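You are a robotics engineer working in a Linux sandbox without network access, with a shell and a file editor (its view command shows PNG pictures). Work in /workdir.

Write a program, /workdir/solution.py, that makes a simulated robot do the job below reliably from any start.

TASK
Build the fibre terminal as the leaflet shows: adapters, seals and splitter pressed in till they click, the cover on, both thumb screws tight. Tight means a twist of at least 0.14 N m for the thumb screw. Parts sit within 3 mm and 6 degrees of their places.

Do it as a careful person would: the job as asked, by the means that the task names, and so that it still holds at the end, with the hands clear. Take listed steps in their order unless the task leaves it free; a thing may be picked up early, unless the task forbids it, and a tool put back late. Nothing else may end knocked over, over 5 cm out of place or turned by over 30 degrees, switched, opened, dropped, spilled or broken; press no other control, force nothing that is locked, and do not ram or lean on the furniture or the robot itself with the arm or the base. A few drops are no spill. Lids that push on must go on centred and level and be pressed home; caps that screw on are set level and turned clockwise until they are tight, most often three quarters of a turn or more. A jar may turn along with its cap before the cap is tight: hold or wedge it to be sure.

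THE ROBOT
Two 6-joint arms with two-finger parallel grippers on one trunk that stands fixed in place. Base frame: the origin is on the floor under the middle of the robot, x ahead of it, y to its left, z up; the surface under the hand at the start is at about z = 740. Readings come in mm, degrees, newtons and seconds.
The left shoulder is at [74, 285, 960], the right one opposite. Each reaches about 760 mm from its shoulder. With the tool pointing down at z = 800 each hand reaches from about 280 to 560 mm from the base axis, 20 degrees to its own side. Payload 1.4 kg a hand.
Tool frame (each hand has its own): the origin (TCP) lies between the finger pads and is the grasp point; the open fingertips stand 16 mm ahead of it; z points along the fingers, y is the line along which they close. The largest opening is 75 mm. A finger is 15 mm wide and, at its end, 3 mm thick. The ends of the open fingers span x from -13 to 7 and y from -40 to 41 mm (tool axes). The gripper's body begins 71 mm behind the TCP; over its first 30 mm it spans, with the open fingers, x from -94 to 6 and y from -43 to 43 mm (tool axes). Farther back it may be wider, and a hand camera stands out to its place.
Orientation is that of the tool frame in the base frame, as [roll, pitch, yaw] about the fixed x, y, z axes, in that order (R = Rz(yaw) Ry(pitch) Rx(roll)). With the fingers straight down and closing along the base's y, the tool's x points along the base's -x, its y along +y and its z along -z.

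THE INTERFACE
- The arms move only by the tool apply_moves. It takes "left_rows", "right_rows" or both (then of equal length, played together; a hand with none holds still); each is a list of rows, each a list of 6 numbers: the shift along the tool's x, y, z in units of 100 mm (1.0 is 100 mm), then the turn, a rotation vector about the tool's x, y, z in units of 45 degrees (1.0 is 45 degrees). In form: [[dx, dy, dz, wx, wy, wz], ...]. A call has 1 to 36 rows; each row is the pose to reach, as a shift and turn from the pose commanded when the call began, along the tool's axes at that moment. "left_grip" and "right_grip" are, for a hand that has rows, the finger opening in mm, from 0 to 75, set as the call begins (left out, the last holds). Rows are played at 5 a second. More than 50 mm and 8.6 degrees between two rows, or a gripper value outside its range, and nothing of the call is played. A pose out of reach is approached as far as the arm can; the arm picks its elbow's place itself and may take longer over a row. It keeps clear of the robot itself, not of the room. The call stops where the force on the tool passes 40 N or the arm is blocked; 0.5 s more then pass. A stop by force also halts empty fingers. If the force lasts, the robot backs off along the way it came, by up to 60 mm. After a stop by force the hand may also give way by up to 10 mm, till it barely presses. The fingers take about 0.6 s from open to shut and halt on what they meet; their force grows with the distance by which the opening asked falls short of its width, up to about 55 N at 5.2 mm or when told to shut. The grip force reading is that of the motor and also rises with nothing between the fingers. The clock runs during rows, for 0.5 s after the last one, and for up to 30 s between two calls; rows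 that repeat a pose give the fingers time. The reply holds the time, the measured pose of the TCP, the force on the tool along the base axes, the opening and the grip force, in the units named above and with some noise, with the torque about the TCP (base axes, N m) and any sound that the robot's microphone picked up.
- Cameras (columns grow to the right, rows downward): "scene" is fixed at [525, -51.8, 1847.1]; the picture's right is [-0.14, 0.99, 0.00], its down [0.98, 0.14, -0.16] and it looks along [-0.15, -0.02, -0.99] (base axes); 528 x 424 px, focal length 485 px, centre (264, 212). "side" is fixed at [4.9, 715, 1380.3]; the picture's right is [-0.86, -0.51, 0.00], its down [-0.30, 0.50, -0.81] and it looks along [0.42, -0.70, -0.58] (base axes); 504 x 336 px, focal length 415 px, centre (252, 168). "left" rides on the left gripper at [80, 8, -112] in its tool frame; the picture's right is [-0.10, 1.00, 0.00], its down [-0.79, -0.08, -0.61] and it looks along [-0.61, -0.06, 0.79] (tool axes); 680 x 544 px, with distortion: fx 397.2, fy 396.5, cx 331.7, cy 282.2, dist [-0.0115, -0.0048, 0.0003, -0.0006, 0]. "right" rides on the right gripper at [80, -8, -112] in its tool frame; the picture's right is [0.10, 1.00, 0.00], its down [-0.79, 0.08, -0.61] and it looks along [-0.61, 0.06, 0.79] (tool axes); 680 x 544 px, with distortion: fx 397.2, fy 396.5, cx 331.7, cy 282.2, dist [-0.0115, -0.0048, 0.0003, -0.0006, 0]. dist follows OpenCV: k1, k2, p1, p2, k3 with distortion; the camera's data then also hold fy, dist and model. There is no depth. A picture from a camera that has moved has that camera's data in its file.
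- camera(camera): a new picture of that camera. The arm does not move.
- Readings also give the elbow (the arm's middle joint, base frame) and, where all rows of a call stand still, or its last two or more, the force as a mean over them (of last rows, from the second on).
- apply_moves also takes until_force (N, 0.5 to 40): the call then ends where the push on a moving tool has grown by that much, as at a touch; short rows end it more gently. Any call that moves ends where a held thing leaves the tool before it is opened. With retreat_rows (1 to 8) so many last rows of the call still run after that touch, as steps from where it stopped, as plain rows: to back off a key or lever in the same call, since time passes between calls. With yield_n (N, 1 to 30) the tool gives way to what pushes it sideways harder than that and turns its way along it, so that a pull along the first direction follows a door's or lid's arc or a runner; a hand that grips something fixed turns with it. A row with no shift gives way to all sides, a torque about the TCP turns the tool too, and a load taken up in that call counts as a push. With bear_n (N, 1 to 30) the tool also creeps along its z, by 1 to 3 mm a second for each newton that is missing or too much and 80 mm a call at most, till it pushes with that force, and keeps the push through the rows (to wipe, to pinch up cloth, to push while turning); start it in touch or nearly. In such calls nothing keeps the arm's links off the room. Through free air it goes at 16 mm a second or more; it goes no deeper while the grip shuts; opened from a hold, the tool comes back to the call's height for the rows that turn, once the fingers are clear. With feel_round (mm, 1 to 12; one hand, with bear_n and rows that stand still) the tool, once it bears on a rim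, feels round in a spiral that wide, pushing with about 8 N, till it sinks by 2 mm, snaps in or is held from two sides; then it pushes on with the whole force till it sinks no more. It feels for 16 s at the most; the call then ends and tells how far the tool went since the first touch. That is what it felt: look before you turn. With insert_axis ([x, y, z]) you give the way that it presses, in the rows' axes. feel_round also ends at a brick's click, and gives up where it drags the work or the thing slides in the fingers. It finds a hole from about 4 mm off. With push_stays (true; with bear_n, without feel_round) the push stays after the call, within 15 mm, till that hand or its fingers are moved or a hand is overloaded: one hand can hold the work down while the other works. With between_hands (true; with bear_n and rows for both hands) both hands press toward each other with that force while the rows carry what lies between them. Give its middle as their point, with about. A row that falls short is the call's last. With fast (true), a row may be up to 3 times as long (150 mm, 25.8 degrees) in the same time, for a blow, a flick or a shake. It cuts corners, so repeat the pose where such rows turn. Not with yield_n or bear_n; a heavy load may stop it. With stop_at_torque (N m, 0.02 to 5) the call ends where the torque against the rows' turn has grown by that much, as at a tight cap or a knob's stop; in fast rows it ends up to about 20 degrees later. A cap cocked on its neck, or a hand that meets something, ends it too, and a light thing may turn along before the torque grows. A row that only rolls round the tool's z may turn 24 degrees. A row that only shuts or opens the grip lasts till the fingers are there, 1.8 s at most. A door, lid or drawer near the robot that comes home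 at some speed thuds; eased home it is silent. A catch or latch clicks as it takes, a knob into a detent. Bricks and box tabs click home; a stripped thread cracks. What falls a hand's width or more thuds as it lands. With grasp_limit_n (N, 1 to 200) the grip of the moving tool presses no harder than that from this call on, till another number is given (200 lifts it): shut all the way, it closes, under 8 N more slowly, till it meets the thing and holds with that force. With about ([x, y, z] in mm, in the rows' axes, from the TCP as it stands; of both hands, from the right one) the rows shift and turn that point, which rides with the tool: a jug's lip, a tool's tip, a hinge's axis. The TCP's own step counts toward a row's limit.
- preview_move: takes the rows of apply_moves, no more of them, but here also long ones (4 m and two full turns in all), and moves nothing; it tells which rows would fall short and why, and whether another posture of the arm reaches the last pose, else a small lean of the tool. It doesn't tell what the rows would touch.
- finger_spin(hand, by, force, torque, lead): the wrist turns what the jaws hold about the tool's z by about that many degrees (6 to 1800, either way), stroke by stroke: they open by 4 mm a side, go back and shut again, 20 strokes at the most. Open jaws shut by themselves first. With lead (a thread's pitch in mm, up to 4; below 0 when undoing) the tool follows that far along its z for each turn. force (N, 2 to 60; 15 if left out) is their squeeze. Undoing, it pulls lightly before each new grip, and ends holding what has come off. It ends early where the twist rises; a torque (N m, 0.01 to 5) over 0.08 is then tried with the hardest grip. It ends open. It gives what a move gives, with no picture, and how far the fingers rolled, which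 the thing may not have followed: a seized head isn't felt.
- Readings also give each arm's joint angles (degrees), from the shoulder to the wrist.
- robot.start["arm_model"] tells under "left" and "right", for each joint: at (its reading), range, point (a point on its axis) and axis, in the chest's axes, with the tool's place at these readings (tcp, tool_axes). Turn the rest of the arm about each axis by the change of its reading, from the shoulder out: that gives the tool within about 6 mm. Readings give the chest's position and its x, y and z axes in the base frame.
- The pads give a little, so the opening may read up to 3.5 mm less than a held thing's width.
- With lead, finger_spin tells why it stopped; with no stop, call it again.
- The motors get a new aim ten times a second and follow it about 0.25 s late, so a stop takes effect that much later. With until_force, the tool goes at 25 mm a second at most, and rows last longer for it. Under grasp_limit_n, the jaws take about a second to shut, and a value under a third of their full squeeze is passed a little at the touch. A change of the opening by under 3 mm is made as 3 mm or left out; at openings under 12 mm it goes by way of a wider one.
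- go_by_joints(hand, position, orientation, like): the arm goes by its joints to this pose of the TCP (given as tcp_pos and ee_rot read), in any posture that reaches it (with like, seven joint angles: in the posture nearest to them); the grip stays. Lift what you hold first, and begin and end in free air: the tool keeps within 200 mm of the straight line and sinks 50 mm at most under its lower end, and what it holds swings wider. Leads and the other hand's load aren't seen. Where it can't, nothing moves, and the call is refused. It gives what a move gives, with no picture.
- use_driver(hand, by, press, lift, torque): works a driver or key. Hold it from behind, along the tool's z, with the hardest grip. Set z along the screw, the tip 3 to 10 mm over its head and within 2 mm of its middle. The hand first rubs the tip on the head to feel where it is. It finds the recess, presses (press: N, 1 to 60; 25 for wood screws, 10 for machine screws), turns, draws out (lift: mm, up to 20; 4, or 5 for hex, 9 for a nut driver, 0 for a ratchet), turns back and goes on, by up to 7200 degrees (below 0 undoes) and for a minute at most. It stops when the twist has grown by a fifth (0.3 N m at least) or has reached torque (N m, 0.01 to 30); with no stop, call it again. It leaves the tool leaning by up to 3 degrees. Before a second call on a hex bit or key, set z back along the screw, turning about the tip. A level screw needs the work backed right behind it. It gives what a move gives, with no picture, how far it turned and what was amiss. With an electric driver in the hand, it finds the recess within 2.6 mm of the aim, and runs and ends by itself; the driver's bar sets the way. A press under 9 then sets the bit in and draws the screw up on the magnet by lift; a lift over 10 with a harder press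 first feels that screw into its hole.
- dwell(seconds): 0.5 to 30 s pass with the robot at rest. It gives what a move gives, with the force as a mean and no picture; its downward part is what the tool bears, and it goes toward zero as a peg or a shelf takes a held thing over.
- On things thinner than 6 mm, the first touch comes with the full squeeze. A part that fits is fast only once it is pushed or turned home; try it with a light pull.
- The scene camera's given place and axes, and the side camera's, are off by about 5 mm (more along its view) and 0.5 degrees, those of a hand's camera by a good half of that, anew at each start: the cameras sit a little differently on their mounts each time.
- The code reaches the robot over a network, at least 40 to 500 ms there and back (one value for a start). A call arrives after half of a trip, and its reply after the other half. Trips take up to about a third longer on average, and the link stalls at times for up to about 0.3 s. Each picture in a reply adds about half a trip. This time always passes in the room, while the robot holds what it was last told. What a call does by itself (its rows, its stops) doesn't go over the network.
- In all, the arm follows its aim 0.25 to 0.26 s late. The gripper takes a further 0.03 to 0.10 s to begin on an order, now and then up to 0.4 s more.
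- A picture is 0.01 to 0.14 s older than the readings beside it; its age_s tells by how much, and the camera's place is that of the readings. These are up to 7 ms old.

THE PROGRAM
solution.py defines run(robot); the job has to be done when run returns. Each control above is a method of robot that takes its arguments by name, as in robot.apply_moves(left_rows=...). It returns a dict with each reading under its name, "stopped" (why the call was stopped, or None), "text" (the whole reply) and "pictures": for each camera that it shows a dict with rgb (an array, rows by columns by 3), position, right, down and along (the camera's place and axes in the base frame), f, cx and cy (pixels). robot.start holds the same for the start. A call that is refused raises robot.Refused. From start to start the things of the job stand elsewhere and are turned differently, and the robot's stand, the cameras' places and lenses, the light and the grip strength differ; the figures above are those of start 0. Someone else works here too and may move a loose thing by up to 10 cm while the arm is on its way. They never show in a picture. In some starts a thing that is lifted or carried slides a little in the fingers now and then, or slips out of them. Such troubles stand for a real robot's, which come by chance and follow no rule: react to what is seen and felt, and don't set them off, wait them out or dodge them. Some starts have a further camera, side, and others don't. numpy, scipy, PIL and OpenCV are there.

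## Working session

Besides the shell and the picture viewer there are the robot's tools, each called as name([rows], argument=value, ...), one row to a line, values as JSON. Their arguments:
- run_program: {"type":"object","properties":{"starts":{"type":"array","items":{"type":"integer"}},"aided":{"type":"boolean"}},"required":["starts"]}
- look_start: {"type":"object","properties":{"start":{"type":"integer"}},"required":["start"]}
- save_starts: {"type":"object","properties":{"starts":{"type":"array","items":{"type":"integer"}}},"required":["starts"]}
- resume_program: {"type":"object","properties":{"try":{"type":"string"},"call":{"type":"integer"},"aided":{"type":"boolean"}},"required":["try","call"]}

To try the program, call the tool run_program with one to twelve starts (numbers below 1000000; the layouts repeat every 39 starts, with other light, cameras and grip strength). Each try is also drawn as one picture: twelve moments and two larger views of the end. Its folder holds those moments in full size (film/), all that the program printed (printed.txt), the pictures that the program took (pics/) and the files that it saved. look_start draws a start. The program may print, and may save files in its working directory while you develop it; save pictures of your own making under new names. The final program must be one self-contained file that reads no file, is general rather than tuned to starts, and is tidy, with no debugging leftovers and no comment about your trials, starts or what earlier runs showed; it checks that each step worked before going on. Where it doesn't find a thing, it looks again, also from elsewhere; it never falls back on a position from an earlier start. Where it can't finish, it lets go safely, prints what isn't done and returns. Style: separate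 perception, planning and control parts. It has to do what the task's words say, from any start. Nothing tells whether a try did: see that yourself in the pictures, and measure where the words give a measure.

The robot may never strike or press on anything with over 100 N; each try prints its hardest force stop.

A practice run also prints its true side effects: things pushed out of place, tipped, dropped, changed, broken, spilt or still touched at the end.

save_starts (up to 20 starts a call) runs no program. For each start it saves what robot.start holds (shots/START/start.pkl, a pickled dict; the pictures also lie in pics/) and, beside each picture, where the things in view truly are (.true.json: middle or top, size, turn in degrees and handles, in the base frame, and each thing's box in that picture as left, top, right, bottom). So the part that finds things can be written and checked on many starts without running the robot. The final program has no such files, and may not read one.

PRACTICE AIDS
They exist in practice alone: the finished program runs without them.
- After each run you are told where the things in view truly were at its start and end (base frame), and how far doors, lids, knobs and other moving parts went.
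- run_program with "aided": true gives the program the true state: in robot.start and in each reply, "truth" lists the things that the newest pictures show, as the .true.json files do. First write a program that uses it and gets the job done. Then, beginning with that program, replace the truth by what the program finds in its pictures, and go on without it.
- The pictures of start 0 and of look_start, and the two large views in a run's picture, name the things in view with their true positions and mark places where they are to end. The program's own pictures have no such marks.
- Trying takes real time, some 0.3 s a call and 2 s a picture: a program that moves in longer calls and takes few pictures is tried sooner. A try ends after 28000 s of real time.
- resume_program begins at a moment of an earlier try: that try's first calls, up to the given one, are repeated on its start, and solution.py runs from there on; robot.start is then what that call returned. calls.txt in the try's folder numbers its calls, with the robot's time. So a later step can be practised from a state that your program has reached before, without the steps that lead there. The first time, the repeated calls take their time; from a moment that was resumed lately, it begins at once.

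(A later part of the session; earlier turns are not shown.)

```bash
cd /workdir && cat src/h_arm.py src/g_sight.py src/d_things.py | head -560
```

```text
# =============================================================================
# Control: one arm
# =============================================================================

TRAIL = np.array([0.16, 0.38, 0.25, 0.16, 0.2, 0.18]) + BACKLASH  # degrees by which a moving joint stops short


class Trouble(Exception):
    """A step did not go as planned."""


class Arm:
    """Moves one arm between true poses, and keeps track of what it was last told."""

    def __init__(self, robot, hand, calibration):
        self.robot, self.hand, self.calibration = robot, hand, calibration
        self.read, self.slack, self.droop, self.clicks = None, np.zeros(6), np.zeros(6), 0
        self.note(robot.start)
        self.command = self.read

    def note(self, reply):
        axes = Rotation.from_euler("xyz", reply[f"{self.hand}_ee_rot"], degrees=True).as_matrix()
        read = backward(self.hand, frame(axes, reply[f"{self.hand}_tcp_pos"]))
        if self.read is not None:
            self.slack = np.clip(self.slack + read - self.read, -BACKLASH, BACKLASH)
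        self.read, self.width = read, reply[f"{self.hand}_grip_width"]
        self.clicks += any(sound in str(reply.get("heard")) for sound in ("snap", "click"))
        self.reply = {key: value for key, value in reply.items() if key not in ("pictures", "truth", "text")}  # DEV

    @property
    def joints(self):
        return self.read - self.slack

    @property
    def pose(self):
        return self.calibration.tool(self.hand, self.joints)

    def joints_for(self, pose):
        return self.calibration.joints(self.hand, pose)

    def play(self, path, grip=None, **options):
        """Command these joint vectors one after the other."""
        for first in range(0, len(path), 36):
            part, start = path[first:first + 36], inverse(forward(self.hand, self.command))
            rows = [to_twist(start @ forward(self.hand, joints)) / [100, 100, 100, 45, 45, 45] for joints in part]
            order = {f"{self.hand}_rows": np.array(rows).tolist(), **options}
            if grip is not None:
                order[f"{self.hand}_grip"] = float(np.clip(grip, 0, 75))
            reply = self.robot.apply_moves(**order)
            self.note(reply)
            if reply["stopped"] or any("out of reach" in key for key in reply):
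                self.command = self.read
                raise Trouble(f"the {self.hand} arm stopped short: {reply['stopped'] or 'out of reach'}")
            self.command = part[-1]

    def steps(self, waypoints, stride=40.0, swing=8.0):
        """Joint vectors through these waypoints that keep to the size of a row."""
        path = [self.command]
        for goal in waypoints:
            start = path[-1]
            for count in itertools.count(1):
                leg = np.linspace(start, goal, count + 1)
                poses = [forward(self.hand, joints) for joints in leg]
                if all(np.all(np.less(gap(a, b), (stride, swing))) for a, b in zip(poses, poses[1:])):
                    break
            path.extend(leg[1:])
        return path[1:]

    def jump(self, joints):
        """Go by the joints to a posture. This also makes the robot's command known exactly."""
        pose = forward(self.hand, joints)
        self.note(self.robot.go_by_joints(
            hand=self.hand, position=pose[:3, 3].tolist(), like=np.insert(joints, 2, 0).tolist(),
            orientation=Rotation.from_matrix(pose[:3, :3]).as_euler("xyz", degrees=True).tolist()))
        self.command = joints

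    def follow(self, goals, grip=None, free=True):
        """Lead the joints through these angles, allowing for their friction; a joint that is to stay is left alone."""
        commands, command, expected = [], self.command, self.joints
        for goal in goals:
            moves = np.abs(goal - expected) > 0.04
            command = np.where(moves, goal + self.droop + TRAIL * np.sign(goal - expected), command)
            expected = np.where(moves, goal, expected)
            commands.append(command)
        moved = command != self.command
        self.play(self.steps(commands) + [command], grip)
        if free:
            self.droop += 0.4 * moved * np.clip(expected - self.joints, -0.5, 0.5)

    def line(self, pose, stride=30.0, grip=None, free=True):
        """Go straight to a true pose."""
        start = self.pose
        distance, angle = gap(start, pose)
        count = int(max(distance / stride, angle / 7)) + 1
        self.follow([self.joints_for(blend(start, pose, (k + 1) / count)) for k in range(count)], grip, free)

    def settle(self, pose, stride=10.0, tolerance=1.0):
        """Go straight to a true pose, and make up for what the joints fall short by."""
        self.line(pose, stride)
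        for _ in range(3):
            if gap(self.pose, pose)[0] > tolerance:
                self.follow([self.joints_for(pose)])

    def aim(self, point, target, tolerance):
        """Set the wrist so that a dip of the shoulder alone brings a point of the tool onto the target's origin.

        The tolerance holds along the target's x and y. Returns the miss that is left.
        """
        for attempt in itertools.count():
            slopes = target[:3, :3].T @ jacobian(self.hand, self.joints, point)[:3]
            offset = carry(inverse(target) @ self.pose, point)
            if offset[2] < 2 and attempt < 12:
                self.dip(point, offset[2] - 4.5)
                continue
            landing = np.eye(3)[:2] - np.outer(slopes[:2, 1] / slopes[2, 1], Z)
            miss, levers = landing @ offset, landing @ slopes[:, 3:5]
            if np.all(np.abs(miss) < tolerance) or attempt >= 12:
                return miss
            change = np.linalg.solve(levers, -miss)
            for joint in np.argsort(np.abs(change)):
                scaled = levers[:, 1 - joint] / tolerance
                alone = -scaled @ (miss / tolerance) / (scaled @ scaled)
                if np.all(np.abs(miss + alone * levers[:, 1 - joint]) < 0.7 * np.array(tolerance)):
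                    change[joint], change[1 - joint] = 0, alone
                    break
            self.follow([self.joints + np.r_[0, 0, 0, change, 0]])

    def dip(self, point, depth):
        """Lower a point of the tool by the shoulder alone: unlike a move of several joints, that keeps to its arc."""
        change = np.eye(6)[1] * -depth / jacobian(self.hand, self.joints, point)[2, 1]
        self.follow([self.joints + share * change for share in (0.33, 0.67, 1)], free=False)

    def press(self, poses, point, force):
        """Aim at these true poses in turn, and beyond them by as much as makes a point of the tool push down."""
        goals = []
        for joints in map(self.joints_for, poses):
            torque = -force * np.degrees(jacobian(self.hand, joints, point)[2]) / 1000
            goals.append(joints + self.droop + np.degrees(torque / JOINT_STIFFNESS))
        self.play(self.steps(goals, stride=6) + goals[-1:])

    def grip(self, opening, **options):
        self.play([self.command] * 5, opening, **options)
# =============================================================================
# Perception: the cameras on the hands
# =============================================================================

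MOUNTS = {"left": from_twist([79.9, 7.9, -112, -28.456, -31.376, 91.767]),
          "right": from_twist([79.9, -7.6, -111.6, -30.569, -27.724, 81.097])}
# Sections of a finger: z, its two ends in x, and its thickness.
FINGER = ((16, -5.7, 5.5, 2.8), (1.5, -19, 6.3, 4.9), (-12.7, -27.6, 6.5, 7.5), (-58, -55, 7.5, 26), (-71, -60, 7.5, 26))


def find_mount(hand, picture, opening):
    """The camera's true pose in the tool frame, from how it sees the open fingers."""
    view, fingers, given = View(picture), finger_shape(opening), inverse(MOUNTS[hand])
    view.hidden[400:] = 1
    cov = spread([3.5, 3.5, 3.5, 0.4, 0.4, 0.4], MOUNTS[hand])
    starts = [start for depth in (-8, -4, 0, 4, 8) for start in slide(view, fingers, shift(z=depth) @ given, 30, keep=2)]
    starts.sort(key=lambda start: -start[0])
    fits = [refine(view, fingers, frame(given[:3, :3], pose[:3, 3]), given, cov, (8, 6, 4, 3, 2, 1.5, 1.5))
            for _, pose in starts[:3]]
    best = max(fits, key=lambda fit: fit.quality)
    return inverse(best.pose)


class HandView(View):
    """A picture from a hand, with the posture that it was taken in."""

    def __init__(self, picture, calibration, hand, joints, mount, opening):
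        super().__init__(picture)
        self.hand, self.joints, self.mount = hand, joints, mount
        self.tag = ""  # DEV
        self.pose = calibration.tool(hand, joints) @ mount
        for side, pair in itertools.product((-1, 1), zip(FINGER, FINGER[1:])):
            self.hide_on_tool([(x, side * (opening / 2 + out), z) for z, *ends, thickness in pair
                               for x in ends for out in (0, thickness)])
        self.hide_on_tool(corners((-94, -60, -100), (7, 60, -61)))
        self.hidden[470:] = 1

    def hide_on_tool(self, points):
        self.hide(carry(inverse(self.mount), points))

    def look_past(self, load):
        """Mask what a held thing hides, and bring back the contrast of what shows through it."""
        for piece in load.kind.opaque:
            self.hide_on_tool(carry(load.pose, piece))
        behind = np.zeros_like(self.hidden)
        self.hide(carry(inverse(self.mount), load.points), 0, behind)
        veiled = behind > self.hidden
        if veiled.any():
            self.smooth[veiled] = np.maximum(3 * self.smooth[veiled] - 2 * np.median(self.smooth[veiled], 0), 0)


class Load:
    """A thing between the fingers. Its pose is in the tool frame."""

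    def __init__(self, kind, grasp, pose):
        self.kind, self.grasp, self.pose, self.measured = kind, grasp, pose, False

    @property
    def points(self):
        return carry(self.pose, self.kind.points)

    @property
    def crooked(self):
        """Whether it has turned between the fingers by more than the hand should make up for."""
        return gap(self.pose, self.grasp.held)[1] > 16

    def _refit(self, view, doubt):
        """The pose that the picture shows and its quality, given the deviations along the tool's axes."""
        middle = carry(self.pose, (0, 0, self.kind.rests[0].height))
        cov = spread(doubt, inverse(self.pose) @ shift(*middle))
        fit = search(view, self.kind.shape, [inverse(view.mount) @ self.pose], cov, 4 + 4 * doubt[0])
        return view.mount @ fit.pose, fit.quality

    def track(self, view):
        """Measure the pose at the first look. Later it is changed only where another one fits clearly better."""
        if not self.measured:
            self.pose, self.measured = self._refit(view, (1.5, 0.4, 0.5, 0.5, 2, 0.5))[0], True
        known = inverse(view.mount) @ self.pose
        unmoved = refine(view, self.kind.shape, known, known, spread([0.01] * 6), (1.5,)).quality
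        seen, quality = self._refit(view, (2.5, 0.5, 2.0, 0.7, 5, 0.7))
        if quality > max(unmoved + 0.15, 0.45):
            self.pose = seen
        trace("held", self.kind.name, view.tag, q=quality, unmoved=unmoved, off=pose_error(self.pose, self.grasp.held), seen=pose_error(seen, self.grasp.held))  # DEV
# =============================================================================
# The things of the job, each in its own frame with z up as it is fitted
# =============================================================================

CREAM, DARK, WHITE, BLACK = (225, 215, 190), (70, 65, 50), (228, 226, 224), (42, 42, 42)
GREEN, BLUE, ORANGE, YELLOW, BRASS = (45, 165, 90), (55, 95, 185), (220, 100, 25), (215, 200, 45), (150, 115, 45)
PANE, GREY, TAN = (125, 143, 158), (62, 62, 66), (200, 187, 160)

TABLE, WALL_TOP, CASE_FLOOR = 740.0, 37.0, 4.0
SLOTS, NOTCHES, POSTS = (-54, -18, 18, 54), (-60, 60), (-68, 68)


def notched_wall(shape, centres, half_width, bottom, outer, inner):
    """A long wall of the case between y = outer and y = inner, with openings in its top."""
    low, high = sorted((outer, inner))
    out = np.sign(outer) * Y
    shape.solid((-95, low, 0), (95, high, bottom))
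    ends = [-95, *(centre + side * half_width for centre in centres for side in (-1, 1)), 95]
    for a, b in zip(ends[::2], ends[1::2]):
        shape.solid((a, low, 0), (b, high, WALL_TOP))
        shape.crease((a, outer, WALL_TOP), (b, outer, WALL_TOP), Z, out)
        shape.crease((max(a, -92), inner, WALL_TOP), (min(b, 92), inner, WALL_TOP), Z, -out)
    for centre in centres:
        shape.crease((centre - half_width, outer, bottom), (centre + half_width, outer, bottom), Z, out)
        for side in (-1, 1):
            x = centre + side * half_width
            shape.crease((x, outer, bottom), (x, outer, WALL_TOP), -side * X, out)


def case_shape():
    shape = Shape(CREAM, 3.0, hollow=True)
    notched_wall(shape, SLOTS, 6.8, 27, -70, -60)
    notched_wall(shape, NOTCHES, 7.5, 20.4, 70, 67)
    for side in (-1, 1):
        shape.solid((min(side * 92, side * 95), -70, 0), (max(side * 92, side * 95), 70, WALL_TOP))
        shape.crease((side * 95, -70, WALL_TOP), (side * 95, 70, WALL_TOP), Z, side * X)
        shape.crease((side * 92, -60, WALL_TOP), (side * 92, 67, WALL_TOP), Z, -side * X)
        for end in (-1, 1):
            shape.crease((side * 95, end * 70, 0), (side * 95, end * 70, WALL_TOP), side * X, end * Y)
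        shape.circle(side * 68, 0, 23.1, 9)
        shape.rod(side * 68, 0, 0, 23.1, 9)
    shape.solid((-95, -70, 0), (95, 70, CASE_FLOOR))
    shape.solid((-38.4, 21.6, 0), (38.4, 50.4, 10.9))
    shape.rim(rectangle(-38.4, 21.6, 38.4, 50.4), 10.9)
    shape.rim(rectangle(-35.3, 24.7, 35.3, 47.3), 10.9, -1)
    shape.spacing = 2.0
    shape.circle(-24, -14, 21.9, 3.4)
    shape.rod(-24, -14, 0, 21.9, 3.4)
    shape.circle(34, -14, 11.9, 14.45)
    shape.circle(34, -14, 11.9, 10.4, -1)
    shape.rod(34, -14, 0, 11.9, 14.45)
    shape.spacing = 1.25
    for x in POSTS:
        shape.circle(x, 0, WALL_TOP, 5.9)
        shape.spot(shift(x, 0, WALL_TOP), 2.65, DARK, CREAM)
        shape.rod(x, 0, 0, WALL_TOP, 5.9)
    for centre, side in itertools.product(SLOTS, (-1, 1)):
        mouth, end = centre + side * 7.3, centre + side * 11.35
        groove = [(mouth, -66.77), (end, -66.77), (end, -63.25), (mouth, -63.25)]
        shape.border(shift(z=WALL_TOP), groove[::side], DARK, CREAM)
    return shape


def adapter_shape():
    shape = Shape(GREEN, 1.0, by_hue=True)
    shape.block((-6.5, -13.7, 0), (6.5, 13.7, 9.3))
    shape.block((-10.8, -1.45, 0), (-6.5, 1.45, 9))
    shape.block((6.5, -1.45, 0), (10.8, 1.45, 9))
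    return shape


def seal_shape():
    shape = Shape(BLACK, 1.0, creases=False)
    for low, high in ((1.85, 6.65), (-6.65, -1.85)):
        shape.prism([(0, -9.8, low + 1.2, 9.8, high - 1.2), (1.15, -10.9, low, 10.9, high),
                     (16.45, -10.9, low, 10.9, high)])
    shape.solid((-7, -3, 1), (7, 3, 16.45))
    for side in (-1, 1):
        shape.spot(shift(0, side * 6.65, 8.03) @ turn(0, -90 * side), 5, (70, 70, 70), BLACK)
    return shape


def screw_shape():
    shape = Shape(BRASS, 1.0, by_hue=True, creases=False)
    shape.lathe([(9.85, 18.4), (11.1, 19.65), (10.95, 28.75), (9.7, 30)])
    shape.lathe([(4.5, 13.4), (5.7, 14.6), (5.7, 18.9)])
    shape.lathe([(0.85, 0), (2.15, 1.3), (2.15, 14.5)])
    return shape


def splitter_shape():
    shape = Shape(BLUE, 2.0, by_hue=True)
    shape.block((-35, -11, 0), (35, 11, 15.5))
    shape.border(shift(z=15.5), rectangle(-18.05, -7.05, 18.05, 7.05), WHITE, BLUE)
    return shape


def capsule_shape():
    shape = Shape(ORANGE, 1.2, by_hue=True, creases=False)
    shape.lathe([(9, 0), (10, 1), (10, 17), (9, 18)])
    shape.spot(shift(z=18), 5.5, WHITE, ORANGE)
    return shape


def spool_shape():
    shape = Shape(GREY, 2.0, creases=False)
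    shape.lathe([(22.5, 0), (22.5, 2)])
    shape.lathe([(22.5, 16), (22.5, 18)])
    shape.rod(0, 0, 0, 18, 22.5)
    shape.spot(shift(z=18), 18, YELLOW, GREY)
    return shape


def deck_shape():
    shape = Shape(WHITE, 3.0, hollow=True)
    shape.rim(rectangle(-82, -26, 82, 26), 12)
    shape.rim(rectangle(-79, -23, 79, 23), 12, -1)
    shape.solid((-82, -26, 0), (82, 26, 3.5))
    for side in (-1, 1):
        shape.solid((side * 80.5 - 1.5, -26, 0), (side * 80.5 + 1.5, 26, 12))
        shape.solid((-82, side * 24.5 - 1.5, 0), (82, side * 24.5 + 1.5, 12))
        for end in (-1, 1):
            shape.crease((side * 82, end * 26, 0), (side * 82, end * 26, 12), side * X, end * Y)
    shape.spacing = 1.5
    for x in POSTS:
        shape.spot(shift(x, 0, 3.5), 6.8, (140, 140, 145), WHITE)
    return shape


def cover_shape():
    shape = Shape((240, 230, 205), 4.0, hollow=True)
    shape.rim(rectangle(-95, -70, 95, 70), 12.1)
    shape.border(shift(z=12.1), rectangle(-85, -60, 85, 60), PANE, shape.colour)
    shape.solid((-95, -70, 0), (95, 70, 12.1))
    shape.solid((-19, -4, 12.1), (19, 4, 35))
    shape.solid((-21.6, -7, 12.1), (21.6, 7, 31.5))
    shape.spacing = 2.0
    for x in POSTS:
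        shape.spot(shift(x, 0, 12.1), 3, (105, 115, 125), PANE)
    shape.colour, shape.by_hue = TAN, True
    for side in (-1, 1):
        shape.crease((-18, side * 7, 12.1), (18, side * 7, 12.1), side * Y, -Z)
        shape.crease((-18, side * 7, 32), (18, side * 7, 32), side * Y + Z, side * Y)
    shape.spacing = 0.6
    for side in (-1, 1):
        shape.crease((side * 21.8, -3.5, 12.5), (side * 21.8, 3.5, 12.5), side * X, -Z)
        shape.crease((side * 22, -3.5, 32.1), (side * 22, 3.5, 32.1), side * X + Z, side * X)
    shape.by_hue = False
    for half in turns(2):
        shape.border(half @ shift(22.1, 0, 31.7) @ turn(1, 90), [(0, 3.5), (0, -3.5)], np.multiply(TAN, 0.75), TAN)
    return shape


def holder_shape():
    shape = Shape(GREY, 2.0)
    shape.block((-45, -16, 0), (45, 16, 3))
    for x in (-26, 26):
        shape.lathe([(8, 3), (8, 18.7)], x)
        shape.spot(shift(x, 0, 18.7), 2.9, (20, 20, 20), GREY)
    return shape


def finger_shape(opening):
    """The outline of both fingers in the tool frame, as the hand's camera sees them."""
    shape = Shape((50, 50, 50), 1.5)
    for side in (-1, 1):
        def on_finger(x, out, z):
            return x, side * (opening / 2 + out), z

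        outer = [on_finger(6.07, 3.06, 13.8), on_finger(6.53, 7.43, -12.66), on_finger(7.18, 19, -42)]
        inner = [on_finger(-5.64, 0.44, 16.14), on_finger(-18.84, 0.44, 1.46), on_finger(-45.44, 0.44, -42)]
        for a, b in zip(outer, outer[1:]):
            shape.crease(a, b, X, unit([-0.5, side, 0.6]))
        for a, b in zip(inner, inner[1:]):
            shape.crease(a, b, -side * Y, unit([-1, 0, 1]))
        shape.crease(on_finger(5.07, 0.44, 16.14), inner[0], -side * Y, Z)
        shape.spacing = 0.25
        shape.crease(on_finger(6.07, 0.2, 14.49), on_finger(6.07, 1.2, 14.49), X, Z)
        shape.spacing = 1.5
    return shape


@dataclass(frozen=True)
class Rest:
    """A way for a thing to lie: rolled about its x, with its middle this high, alike after 360 / twins degrees."""
    roll: int
    height: float
    twins: int
    stable: bool = True


class Kind:
    """A kind of thing; its first rest is the upright one.

    A small thing is known by the area of its paint, and by the share of its outline that this fills. A large one is
    known by its pattern: rectangles from the middle outward (half length, half width), each painted (1) or not (-1).
    Of a thing that can be seen through, the opaque pieces are given by their corners.
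    """

    def __init__(self, name, count, shape, rests, paint, area=None, fill=None, pattern=None, opaque=None):
        self.name, self.count, self.shape, self.rests = name, count, shape, rests
        self.paint, self.area, self.fill, self.pattern = paint, area, fill, pattern
        self.points = np.concatenate(shape.hulls)
        self.opaque = opaque or [self.points]

    def lying(self, rest):
        """The thing's pose over the spot where it lies."""
        return shift(z=rest.height) @ turn(0, rest.roll) @ shift(z=-self.rests[0].height)


CASE = Kind("case", 1, case_shape(), [Rest(0, 20, 1)], "cream", pattern=[(97, 72, 1), (120, 95, -1)])
COVER = Kind("cover", 1, cover_shape(), [Rest(0, 11, 2)], "pale", pattern=[(82, 57, -1), (96, 71, 1), (110, 85, -1)],
             opaque=[corners(low, high) * [side, side, 1] for side in (-1, 1) for low, high in (
                 ((85, -70, 7), (95, 70, 12.1)), ((-95, 60, 7), (95, 70, 12.1)), ((79, 47, 0), (91, 59, 7)),
                 ((79, -59, 0), (91, -47, 7)), ((0, -7, 12), (22, 7, 35)))])
DECK = Kind("deck", 1, deck_shape(), [Rest(0, 9, 2)], "white", pattern=[(82, 26, 1), (96, 40, -1)])
HOLDER = Kind("holder", 1, holder_shape(), [Rest(0, 3, 2)], "black", pattern=[(45, 16, 1), (57, 28, -1)])
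ADAPTER = Kind("adapter", 4, adapter_shape(), [Rest(0, 4.65, 2)], "green", (200, 1000), 0.75)
SPOOL = Kind("spool", 1, spool_shape(), [Rest(0, 9, 24)], "yellow", (450, 2200), 0.5)
CAPSULE = Kind("capsule", 1, capsule_shape(), [Rest(0, 9, 24), Rest(90, 10, 1), Rest(180, 9, 24)],
               "orange", (130, 900), 0.65)
SPLITTER = Kind("splitter", 1, splitter_shape(), [Rest(0, 7.75, 2), Rest(90, 11, 1), Rest(180, 7.75, 2)],
                "blue", (500, 3400), 0.6)
SCREW = Kind("screw", 2, screw_shape(),
             [Rest(0, 24.2, 24, stable=False), Rest(90, 10.7, 1), Rest(180, 5.8, 24), Rest(64, 11.7, 1)],
             "brass", (120, 1000), 0.6)
SEAL = Kind("seal", 2, seal_shape(), [Rest(0, 8.2, 2), Rest(90, 6.65, 1)], "black", (150, 1000), 0.85)
LOOSE_KINDS = (COVER, ADAPTER, SPOOL, CAPSULE, SPLITTER, SCREW, DECK, HOLDER, SEAL)


@dataclass(eq=False)
class Thing:
    """A thing on a spot: a level frame under its middle. Doubt is in mm; quality is that of its last fit."""
    kind: Kind
    rest: Rest
    spot: np.ndarray
    doubt: float = 0.0
    quality: float = 1.0

    @property
    def pose(self):
        return self.spot @ self.kind.lying(self.rest)

    @property
    def middle(self):
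        return carry(self.spot, (0, 0, self.rest.height))

    @property
    def points(self):
        return carry(self.pose, self.kind.points)

    def become(self, other):
        """Take over a newer sighting, in whichever of its alike turns is nearest to the old one."""
        old, new = heading(self.spot[:3, 0]), heading(other.spot[:3, 0])
        if other.rest == self.rest:
            new = old + (wrap(new - old, 360 / self.rest.twins) if self.rest.twins <= 2 else 0)
        self.rest, self.spot = other.rest, planar(*other.spot[:3, 3], new)
        self.doubt, self.quality = other.doubt, other.quality

    def at(self, pose):
        """The same thing on the spot that belongs to this pose."""
        spot = pose @ inverse(self.kind.lying(self.rest))
        x, y, z = carry(spot, (0, 0, self.rest.height))
        return replace(self, spot=planar(x, y, z - self.rest.height, heading(spot[:3, 0])))


@dataclass(frozen=True, eq=False)
class Seat:
    """Where a part belongs in the case, and how it goes in.

    mouth: the height over the seat at which the part enters. play: by how much it may miss it in x and y.
    push: the hardest push that it is given, in N.
    lead, toe: it enters leaning by so many degrees, with the point so far along its -x first.
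    aside: it enters so far along y, where it has more room, and is centred once it is in.
    """
    kind: Kind
    place: np.ndarray
    mouth: float
    push: float
    clicks: bool = False
    play: tuple = (1.1, 1.1)
    lead: float = 0.0
    toe: float = 0.0
    aside: float = 0.0


# The leaflet's steps, in their order.
STEPS = (
    [Seat(ADAPTER, shift(x, -65, 27.5), 9.5, 32, True, (1.0, 0.42), 15, 10.8) for x in SLOTS],
    [Seat(SEAL, shift(x, 68.5, 20.4), 16.6, 32, True, (0.8, 0.8), 20, 7) for x in NOTCHES],
    [Seat(CAPSULE, shift(34, -14, 4), 8, 8)],
    [Seat(SPOOL, shift(-24, -14, 4.3), 17.6, 4)],
    [Seat(SPLITTER, shift(0, 36, 5.8), 5.1, 32, True, (1.0, 0.42), 4, 35)],
    [Seat(DECK, shift(0, 0, 23.4), 13.6, 4)],
    [Seat(COVER, shift(0, 0, 30.5), 6.5, 8, play=(0.9, 1.5), aside=2.5)],
    [Seat(SCREW, shift(x, 0, 32), 10, 4) for x in POSTS],
)


def seats_of(kind):
    return next(step for step in STEPS if step[0].kind is kind)


@lru_cache(maxsize=4)
def built_shape(seats, unchecked=()):
    """The case with its parts in these seats, or the cover once it is on; and that shape's place in the case's frame.

    Parts that have play, and unchecked ones, only hide what is behind them.
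    """
    lid = next((seat for seat in seats if seat.kind is COVER), None)
    shape, place = (cover_shape(), lid.place) if lid else (case_shape(), np.eye(4))
    for seat in (*seats[seats.index(lid) + 1 if lid else 0:], *unchecked):
        firm = (seat.clicks or seat.kind is DECK) and seat not in unchecked
        shape.take_up(seat.kind.shape, (seat.place - place)[:3, 3], firm)
    return shape, place
```

```bash
cd /workdir && cat tmp/f.sh; cat tmp/judge.py; cat tmp/c5.py; cat tmp/c6.py; cat tmp/s8.py; cat src/z_dev.py
```

```text
f () 
{ 
    awk -v a=$2 -v b=$3 '$1+0>=a && $1+0<=b' runs/$1/log.txt | grep -v -E "^[0-9]+ (--- |saw|examined)" | sed -E 's/ +/ /g; s/\[ /[/g; s/ \]/]/g' | cut -c1-${W:-160}
}
"""judge.py RUNPREFIX : per start, calls, troubles, taps"""
import sys,glob,re,collections
for d in sorted(glob.glob('/workdir/runs/%s*'%sys.argv[1]),key=lambda d:int(d.split('t')[-1])):
    L=open(d+'/log.txt').read().splitlines();taps=[];kind=None
    for l in L:
        if ' HOP ' in l:
            kind=l.split()[2];taps.append([kind[:3],0 if 'goal=None' not in l or kind=='case' else -1])
        if ' tap ' in l: taps[-1][1]+=1
        if 'not as planned' in l: taps[-1][1]='x'
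    last=[l for l in L if 'checkpoint' in l][-1]
    print(d.split('/')[-1],last.replace('--- checkpoint ',''),'|',' '.join('%s%s'%(k,'>' if n==-1 else n) for k,n in taps))
    for l in L:
        if re.search('TROUBLE|CRASH|re-placed|heard=(?!snap|None)',l): print('    ',l[:150])
    print('     tight:',[re.search(r'turned=(\S+).*?([-\d.]+) *\] lag',l).groups() for l in L if 'firm=True' in l])
import sys; sys.path.insert(0,'/workdir/dev')
from ck import *
run,n,name=sys.argv[1],int(sys.argv[2]),sys.argv[3]
n=min((int(os.path.basename(f)[:-4]) for f in glob.glob(rundir(run)+'/ckpt/*')),key=lambda m:abs(m-n))
job=ckpt(run,n);w=job.world;show(job)
t=w.case if name=='case' else w.of_kind(KN[name])[0]
P=Planner(w,t);spots=t.spot@turns(t.rest.twins)
rows=[]
for hand in SIDES:
  for g in GRASPS[t.kind]:
    if g.start!=t.rest: continue
    for k,p in enumerate(spots@g.take):
        s=strain(w.calibration,hand,p[None])[0]
        if s<np.inf: rows.append((hand,g.end.roll,'w%.0f'%g.width,'tilt %.0f'%-np.degrees(np.arcsin(g.take[2,0])),'hd %.0f'%heading(p[:3,2]),'askew'*g.askew,'strain %.1f'%s,'fing %.1f'%P.terrain.clearance(p[None],finger_points(g.opening),2)[0],'body %.1f'%P.terrain.clearance(p[None],BODY,8)[0]))
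for r in rows[:30]: print(*r)
print(len(rows),'can_take',P.can_take)
im=cv2.resize(draw(w),None,fx=2,fy=2,interpolation=0);cv2.imwrite('/workdir/tmp/a.png',im)
import sys; sys.path.insert(0,'/workdir/dev')
from ck import *
job=ckpt('037_start11',129);w=job.world;w.failures=Counter()
t0=time.time();spot,inw=case_place(w);print(spot[:2,3],heading(spot[:3,0]),[t.kind.name for t in inw],time.time()-t0)
mov=[t for t in w.loose if t.kind in GRASPS]
h=Planner(w,w.case,ignoring=mov).next_hop(spot[None]);print(h.hand,h.cost,h.goal,h.spot[:2,3],heading(h.spot[:3,0]))
for t in mov:
    h=Planner(w,w.case,ignoring=[t]).next_hop(spot[None]);print(t.kind.name,t.middle.round(),h and (h.hand,round(h.cost,1),h.goal))
import sys; sys.path.insert(0,'/workdir/dev')
from replay import *
# s8.py run n n n ... : views with the believed case drawn in
run=sys.argv[1];ims=[]
for n in map(int,sys.argv[2:]):
    v=view(run,n);im=overlay(vars(offline),v,[(CASE.shape,inverse(v.pose)@v.d['case'])],1,None,0.9)[:480];cv2.putText(im,str(n),(3,16),0,0.6,(0,0,255));ims.append(cv2.resize(im,None,fx=0.75,fy=0.75,interpolation=cv2.INTER_AREA))
while len(ims)%3: ims.append(ims[0]*0)
cv2.imwrite('/workdir/tmp/a.png',np.vstack([np.hstack(ims[k:k+3]) for k in range(0,len(ims),3)]))
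# ---- development only -------------------------------------------------------
import os, pickle, time, traceback, glob
np.set_printoptions(linewidth=220, suppress=True, precision=2)
DEV = dict(calls=0, log=None, phase=0, t=0.0, t0=time.time(), truth=None)
RESUME = None
STOP_AFTER = None


def trace(*a, **k):
    if DEV["log"] is None:
        DEV["log"] = open("log.txt", "a")
    def show(v):
        try: return str(np.round(v, 2)) if not isinstance(v, (str, bool, type(None))) else str(v)
        except Exception: return str(v)
    print("%d" % DEV["calls"], *a, *["%s=%s" % (n, show(v)) for n, v in k.items()], file=DEV["log"], flush=True)


class Counting:
    def __init__(self, robot):
        self.robot, self.start, self.Refused = robot, robot.start, robot.Refused

    def __getattr__(self, name):
        def call(**k):
            DEV["calls"] += 1
            reply = getattr(self.robot, name)(**k)
            DEV["t"] = reply.get("time_s", DEV["t"])
            if name == "camera":
                DEV["truth"], DEV["picture"] = reply.get("truth"), reply["pictures"][k["camera"]]
            if reply.get("heard") or reply.get("stopped"):
                trace("REPLY", heard=reply.get("heard"), stopped=reply.get("stopped"))
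            return reply
        return call


def keep_view(hand, view):
    view.tag = "v%d" % DEV["calls"]
    os.makedirs("views", exist_ok=True)
    picture = {k: v for k, v in DEV["picture"].items() if k != "rgb"}
    picture["png"] = cv2.imencode(".png", np.asarray(DEV["picture"]["rgb"], np.uint8))[1]
    pickle.dump(dict(picture=picture, hand=hand.name, joints=view.joints, mount=hand.mount, width=hand.arm.width, pose=view.pose,
                     case=hand.world.case.spot, truth=DEV["truth"], state=hand.world.calibration.state, load=hand.load and (hand.load.kind.name, hand.load.pose)),
                open("views/%d.pkl" % DEV["calls"], "wb"))


def _known():
    known = {name: value for name, value in globals().items() if isinstance(value, (type, Kind)) and getattr(value, "__module__", None) == Kind.__module__}
    known.update({"seat%d" % k: seat for k, seat in enumerate(itertools.chain(*STEPS))})
    return known


def checkpoint(job):
    ids = {id(value): name for name, value in _known().items()}
    ids[id(job.robot)] = "robot"
    ids.update({id(hand.viewpoints): "viewpoints" for hand in job.hands.values()})
    class P(pickle.Pickler):
        def persistent_id(self, obj): return ids.get(id(obj))
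    os.makedirs("ckpt", exist_ok=True)
    with open("ckpt/%d.pkl" % DEV["calls"], "wb") as f:
        P(f).dump((job, DEV["phase"], DEV["calls"]))
    trace("--- checkpoint", t=DEV["t"], real=time.time() - DEV["t0"], cpu=time.process_time(), mb=__import__('resource').getrusage(0).ru_maxrss // 1024)


def restore(path, robot):
    known = {**_known(), "robot": robot, "viewpoints": None}
    class U(pickle.Unpickler):
        def persistent_load(self, name): return known[name]
    job, DEV["phase"], DEV["calls"] = U(open(path, "rb")).load()
    job.world.failures, job.world.turned = Counter(), Counter(job.world.turned)
    for name, hand in job.hands.items():
        picture = dict(rgb=np.zeros((544, 680, 3)), f=397.2, cx=331.7, cy=282.2, position=(0, 0, 0), right=X, down=Y, along=Z)
        hand.viewpoints = Viewpoints(HandView(picture, job.world.calibration, name, hand.arm.joints, hand.mount, 75))
    return job


def dev_run(robot):
    cv2.setNumThreads(1)
    robot = Counting(robot)
    job = restore(glob.glob("/workdir/runs/%s/ckpt/%d.pkl" % RESUME)[0], robot) if RESUME else Job(robot)
    try:
        for DEV["phase"], phase in list(enumerate((job.get_bearings, job.look_round, job.place_case, job.assemble)))[DEV["phase"]:]:
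            trace("=== PHASE", phase.__name__)
            phase()
            if phase.__name__ == STOP_AFTER:
                break
    except GiveUp as reason:
        print(f"Giving up: {reason}.")
    except Exception:
        trace("CRASH", traceback.format_exc())
        print("CRASH", traceback.format_exc()[-300:])
        return
    checkpoint(job)
    job.withdraw()
    print("Not done: " + ", ".join(job.left_to_do()) if job.left_to_do() else "The terminal is built.")
```

```bash
cd /workdir && python tmp/judge.py 037 | cut -c1-260 | head -40; . tmp/f.sh; W=130 f 037_start7 360 470 | grep -v -E "^[0-9]+ (held|case) " | head -70
```

```text
037_start2 361 t=647.8 real=728.5 cpu=172.49 mb=504 | spo> casx scrx scr> cas0 ada1 ada1 ada1 ada> ada1 sea> sea2
     17 case re-placed
     323 TROUBLE there is no way to bring the seal to its seat
     328 TROUBLE there is no way to bring the seal to its seat
     333 TROUBLE there is no way to bring the seal to its seat
     338 TROUBLE there is no way to bring the seal to its seat
     343 TROUBLE there is no way to bring the seal to its seat
     348 TROUBLE there is no way to bring the seal to its seat
     353 TROUBLE there is no way to bring the seal to its seat
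     358 TROUBLE there is no way to bring the seal to its seat
     tight: []
037_start4 973 t=1632.2 real=2011.64 cpu=113.61 mb=495 | ada> ada> cas0 ada1 ada2 ada1 ada1 sea> sea1 seax sea> sea1 cap1 spo1 spl> spl1 dec> dec1 cov> cov2 scr1 scrx scr> scr1
     tight: [('2235.0', '0.33'), ('2190.0', '0.28')]
037_start7 1179 t=1800.0 real=2313.36 cpu=117.27 mb=415 | cas0 ada2 ada2 ada1 ada2 sea> sea> sea1 sea> sea> sea15 sea14 cap1 spo1 spl1 dec1 cov1 scr1 scr> scr1
     485 TROUBLE the seal does not enter its seat
     tight: [('2250.0', '0.3'), ('2250.0', '0.32')]
037_start8 1024 t=1683.9 real=2145.82 cpu=141.53 mb=483 | cap> scr> cas0 ada1 ada1 ada2 ada> ada1 sea> sea1 sea> sea> sea4 cap1 spo1 spl> spl1 dec> dec1 cov> cov> cov1 scr1 scr> scrx scrx scr1
     tight: [('2250.0', '0.28'), ('2295.0', '0.32')]
037_start10 1230 t=1886.3 real=2626.47 cpu=112.93 mb=484 | spl> scr> cas0 ada1 ada1 ada1 ada> ada1 sea> sea1 sea> sea> sea1 cap> cap2 spo1 spl1 dec1 cov> cov2 scr7 scr> scr1
     tight: [('2235.0', '0.32'), ('2340.0', '0.36')]
037_start11 528 t=1132.7 real=1274.67 cpu=472.18 mb=406 | ada> scr> cap> sea> ada> ada1 ada> ada2 ada> ada1 ada> ada1
     126 TROUBLE there is no way to move the case
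     129 TROUBLE there is no way to move the case
     132 TROUBLE there is no way to move the case
     135 TROUBLE there is no way to move the case
     390 TROUBLE there is no way to move the case
     393 TROUBLE there is no way to move the case
     396 TROUBLE there is no way to move the case
     399 TROUBLE there is no way to move the case
     402 TROUBLE there is no way to bring the seal to its seat
     411 TROUBLE there is no way to move the case
     414 TROUBLE there is no way to move the case
     417 TROUBLE there is no way to move the case
     420 TROUBLE there is no way to move the case
     423 TROUBLE there is no way to bring the seal to its seat
     428 TROUBLE there is no way to move the case
     431 TROUBLE there is no way to move the case
     434 TROUBLE there is no way to move the case
     437 TROUBLE there is no way to move the case
     440 TROUBLE there is no way to bring the seal to its seat
370 tap nudge=[2.2 0.] after=[2.58 0.09 -0.76]
378 tap nudge=[2.2 0.88] after=[2.3 0.65 -0.22]
383 tap nudge=[2.2 -0.88] after=[1.98 -1.22 -0.62]
392 tap nudge=[3. 0.44] after=[3.11 0.5 0.09]
399 tap nudge=[1.4 -0.44] after=[0.88 -0.22 -0.12]
407 tap nudge=[3. -0.44] after=[3.22 -0.25 -0.95]
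416 tap nudge=[1.4 0.44] after=[2.24 1.08 -0.02]
430 tap nudge=[2.2 1.76] after=[2.65 2.86 0.55]
436 tap nudge=[2.2 -1.76] after=[2.43 -1.14 -1.57]
437 deeper after=[3.12 -1.56 -2.69]
443 tap nudge=[3.8 0.] after=[4.6 -0.09 -0.13]
449 tap nudge=[0.6 0.] after=[1.03 -0.02 -0.21]
458 tap nudge=[3.16 1.36] after=[3.22 1.02 0.11]
469 tap nudge=[1.24 -1.36] after=[2.51 -1.24 0.05]
```

```bash
cd /workdir && . tmp/f.sh; W=170 f 037_start7 340 395 | head -50; W=130 f 037_start7 470 620 | grep -v -E "^[0-9]+ (held|case) " | head -60; ls runs/037_start7/views | sort -n | tr '\n' ' ' | cut -c1-900
```

```text
341 held seal v341 q=0.83 unmoved=0.79 off=[-0.57 -0.02 0.16 -0.04 0.8 -0.01] seen=[-1.15 0.04 0.99 -0. 0.06 -0.08]
341 case v341 quality=0.81 n=730 doubt=2.33 off=[0.41 -2.1 -0.88 -0.22 0.05 0.03]
343 down seal off=[2.46 -0.36 0.18 -0.01 -0.33 -0.25]
346 case v346 quality=0.81 n=751 doubt=0.62 off=[-0.21 0.01 0.3 -0.04 0.08 0.03]
346 HOP seal left cost=2.11 at=[283.89 -142.73 748.77] rolls=[0 0] tilt=24.0 askew=False goal=0 to=[508.92 -4.67]
357 gripped seal width=12.1 due=13.3 off=[-0.76 0.51 -0.75 0.01 -0.1 0.14]
359 held seal v359 q=0.9 unmoved=0.9 off=[-0.69 -0.1 -0.56 0.63 -2.59 -0.19] seen=[-1.7 -0.21 0.72 0.97 -4.86 -0.32]
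361 held seal v361 q=0.84 unmoved=0.8 off=[-0.69 -0.1 -0.56 0.63 -2.59 -0.19] seen=[-1.57 -0.16 0.44 0.66 -4.88 -0.2]
361 case v361 quality=0.73 n=1203 doubt=4.55 off=[-0.2 -2.18 -0.2 -0.27 0.12 -0.28]
365 held seal v365 q=0.91 unmoved=0.9 off=[-0.69 -0.1 -0.56 0.63 -2.59 -0.19] seen=[-1.25 -0.25 0.09 1.08 -4.19 -0.09]
365 case v365 quality=0.66 n=1029 doubt=1.12 off=[-1.82 1.84 0.89 -0.16 0.1 0.08]
370 tap nudge=[2.2 0.] after=[2.58 0.09 -0.76]
373 held seal v373 q=0.89 unmoved=0.84 off=[-0.69 -0.1 -0.56 0.63 -2.59 -0.19] seen=[-1.92 -0.22 0.65 0.94 -6.56 -0.07]
373 case v373 quality=0.67 n=1014 doubt=0.95 off=[-1.03 0.51 0.4 -0.01 0.16 0.1]
378 tap nudge=[2.2 0.88] after=[2.3 0.65 -0.22]
381 held seal v381 q=0.9 unmoved=0.89 off=[-0.69 -0.1 -0.56 0.63 -2.59 -0.19] seen=[-1.85 -0.24 0.82 0.87 -5.38 0.06]
381 case v381 quality=0.65 n=1016 doubt=0.94 off=[-0.5 0.32 0.37 -0.04 0.09 -0.06]
383 tap nudge=[2.2 -0.88] after=[1.98 -1.22 -0.62]
386 held seal v386 q=0.91 unmoved=0.86 off=[-0.69 -0.1 -0.56 0.63 -2.59 -0.19] seen=[-1.93 -0.21 0.74 0.87 -6.37 -0.12]
386 case v386 quality=0.67 n=1020 doubt=0.92 off=[-0.7 -0.25 -0.26 -0.09 0.1 0.01]
392 tap nudge=[3. 0.44] after=[3.11 0.5 0.09]
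395 held seal v395 q=0.89 unmoved=0.89 off=[-0.69 -0.1 -0.56 0.63 -2.59 -0.19] seen=[-1.5 -0.21 0.3 0.83 -4.93 -0.07]
395 case v395 quality=0.66 n=1043 doubt=0.94 off=[0.7 -0.76 0.16 -0.08 0.07 -0.11]
476 tap nudge=[3.16 -1.36] after=[3.25 -1.17 -0.75]
484 tap nudge=[1.24 1.36] after=[1.35 1.37 0.38]
485 TROUBLE the seal does not enter its seat
491 down seal off=[1.52 -0.06 0.29 -0.12 -0.36 0.07]
494 HOP seal left cost=2.77 at=[462.44 60.54 746.89] rolls=[0 0] tilt=24.0 askew=False goal=0 to=[508.46 -3.81]
502 gripped seal width=12.1 due=13.3 off=[0.44 -0.34 0.18 0.03 0.11 -0.15]
512 tap nudge=[2.2 0.] after=[2.22 -1.11 -1.31]
513 deeper after=[2.15 -1.05 -1.2]
529 tap nudge=[2.2 0.88] after=[2.55 0.75 -1.58]
530 deeper after=[3.2 -0.31 -1.2]
536 tap nudge=[2.2 -0.88] after=[2.86 -1.67 -1.52]
537 deeper after=[3.17 -1.5 -1.51]
543 tap nudge=[3. 0.44] after=[3. 0.81 -0.19]
551 tap nudge=[1.4 -0.44] after=[2.07 -1.13 -0.66]
560 tap nudge=[3. -0.44] after=[2.64 -0.13 -2.18]
561 deeper after=[3.09 0.06 -2.38]
568 tap nudge=[1.4 0.44] after=[2.06 0.87 -0.47]
576 tap nudge=[2.2 1.76] after=[2.77 3.13 0.02]
586 tap nudge=[2.2 -1.76] after=[3.14 -1.56 -0.66]
596 tap nudge=[3.8 0.] after=[4.77 0.32 -0.38]
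602 tap nudge=[0.6 0.] after=[0.38 0.06 -0.61]
610 tap nudge=[3.16 1.36] after=[2. 0.67 -0.43]
617 tap nudge=[1.24 -1.36] after=[1.82 -0.75 -0.53]
5.pkl 7.pkl 9.pkl 11.pkl 13.pkl 15.pkl 17.pkl 21.pkl 23.pkl 25.pkl 27.pkl 29.pkl 31.pkl 33.pkl 35.pkl 37.pkl 39.pkl 41.pkl 43.pkl 45.pkl 49.pkl 54.pkl 58.pkl 60.pkl 65.pkl 69.pkl 72.pkl 77.pkl 79.pkl 83.pkl 97.pkl 112.pkl 114.pkl 116.pkl 123.pkl 125.pkl 129.pkl 137.pkl 151.pkl 153.pkl 158.pkl 163.pkl 165.pkl 169.pkl 183.pkl 185.pkl 187.pkl 194.pkl 196.pkl 200.pkl 211.pkl 227.pkl 229.pkl 233.pkl 240.pkl 242.pkl 247.pkl 249.pkl 254.pkl 259.pkl 261.pkl 266.pkl 268.pkl 273.pkl 277.pkl 279.pkl 283.pkl 306.pkl 308.pkl 313.pkl 319.pkl 321.pkl 326.pkl 328.pkl 332.pkl 339.pkl 341.pkl 346.pkl 350.pkl 355.pkl 359.pkl 361.pkl 365.pkl 373.pkl 381.pkl 386.pkl 395.pkl 402.pkl 410.pkl 419.pkl 433.pkl 440.pkl 446.pkl 452.pkl 461.pkl 472.pkl 479.pkl 489.pkl 494.pkl 496.pkl 500.pkl 504.pkl 506.pkl 510.pkl 516.pkl 533.pkl 540.pkl 546.pkl 554.pkl 564.pkl 571.pkl 579.pkl 589.pkl 599.pkl 605.pkl 613.pkl 620.pk
```

```bash
cd /workdir && python tmp/s8.py 037_start7 361 365 373 510 540 620 && cat dev/ck.py | head -60; cat tmp/b2.py; . tmp/f.sh; W=170 f 037_start7 620 640 | head
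```

```text
import sys; sys.path.insert(0,'/workdir/dev')
from replay import *
ALL=list(itertools.chain(*STEPS))
def ckpt(run,n):
    class U(pickle.Unpickler):
        def persistent_load(self,name):
            if name.startswith('seat'): return ALL[int(name[4:])]
            if name in ('robot','viewpoints'): return None
            return getattr(offline,name,None) or type(name,(),{})
    return U(open(rundir(run)+'/ckpt/%d.pkl'%n,'rb')).load()[0]
def show(job):
    w=job.world;print('case',w.case.spot[:2,3],round(heading(w.case.spot[:3,0])),'lost',w.case_lost)
    for t in w.loose: print(' ',t.kind.name,t.rest.roll,t.middle.round(),round(heading(t.spot[:3,0])),'d%.1f'%t.doubt)
def truth_at(run,n):
    d=pickle.load(open(rundir(run)+'/views/%d.pkl'%n,'rb'))
    for t in d['truth']:
        if t['name'] in KIND: print('  T',KIND[t['name']].name,t['centre'],t['yaw'],t['tilt'])
import sys; sys.path.insert(0,'/workdir/dev')
from replay import *
ims=[]
for a in sys.argv[1:]:
    run,n=a.split(':');d=pickle.load(open(rundir(run)+'/views/%s.pkl'%n,'rb'));p=d['picture'];p['rgb']=cv2.imdecode(p['png'],1)
    v=HandView(p,Calibration(),d['hand'],d['joints'],d['mount'],d['width']);v.pose=d['pose']
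    it=[(KN[d['load'][0]].shape,inverse(d['mount'])@d['load'][1])] if d['load'] else []
    im=overlay(vars(offline),v,it,1,None,0.9)[:480];cv2.putText(im,a,(3,16),0,0.6,(0,0,255));ims.append(im)
while len(ims)%2: ims.append(ims[0]*0)
cv2.imwrite('/workdir/tmp/a.png',np.vstack([np.hstack(ims[k:k+2]) for k in range(0,len(ims),2)]))
620 held seal v620 q=0.93 unmoved=0.92 off=[0.13 -0.13 0.18 0.51 -2.58 0.13] seen=[-0.55 -0.19 0.87 0.61 -4.78 0.15]
620 case v620 quality=0.66 n=1036 doubt=0.93 off=[-0.92 0.04 -0.82 -0.11 0.11 -0.02]
624 tap nudge=[3.16 -1.36] after=[3.53 -0.73 -2.59]
629 press force=4 off=[-0.82 -0.03 -0.28] read=[-3.7 1.9 3.6] heard=None
630 press force=8 off=[-1.26 0.77 -1.19] read=[4. -2.6 7.7] heard=None
631 REPLY heard=snap stopped=None
631 press force=12 off=[-1.64 0.12 -3.63] read=[-8.4 6.4 10.9] heard=snap
632 pressed offset=[1.54 -2.19 -0.78] clicked=True entered=True
635 case v635 quality=0.8 n=1303 doubt=4.46 off=[0.29 -1.81 0.45 -0.05 -0.21 0.25]
635 in seat seal q=0.88 n=103 off=[0.79 -0.29 -0.37 -0.57 1.49 -0.74] top=-0.02
```

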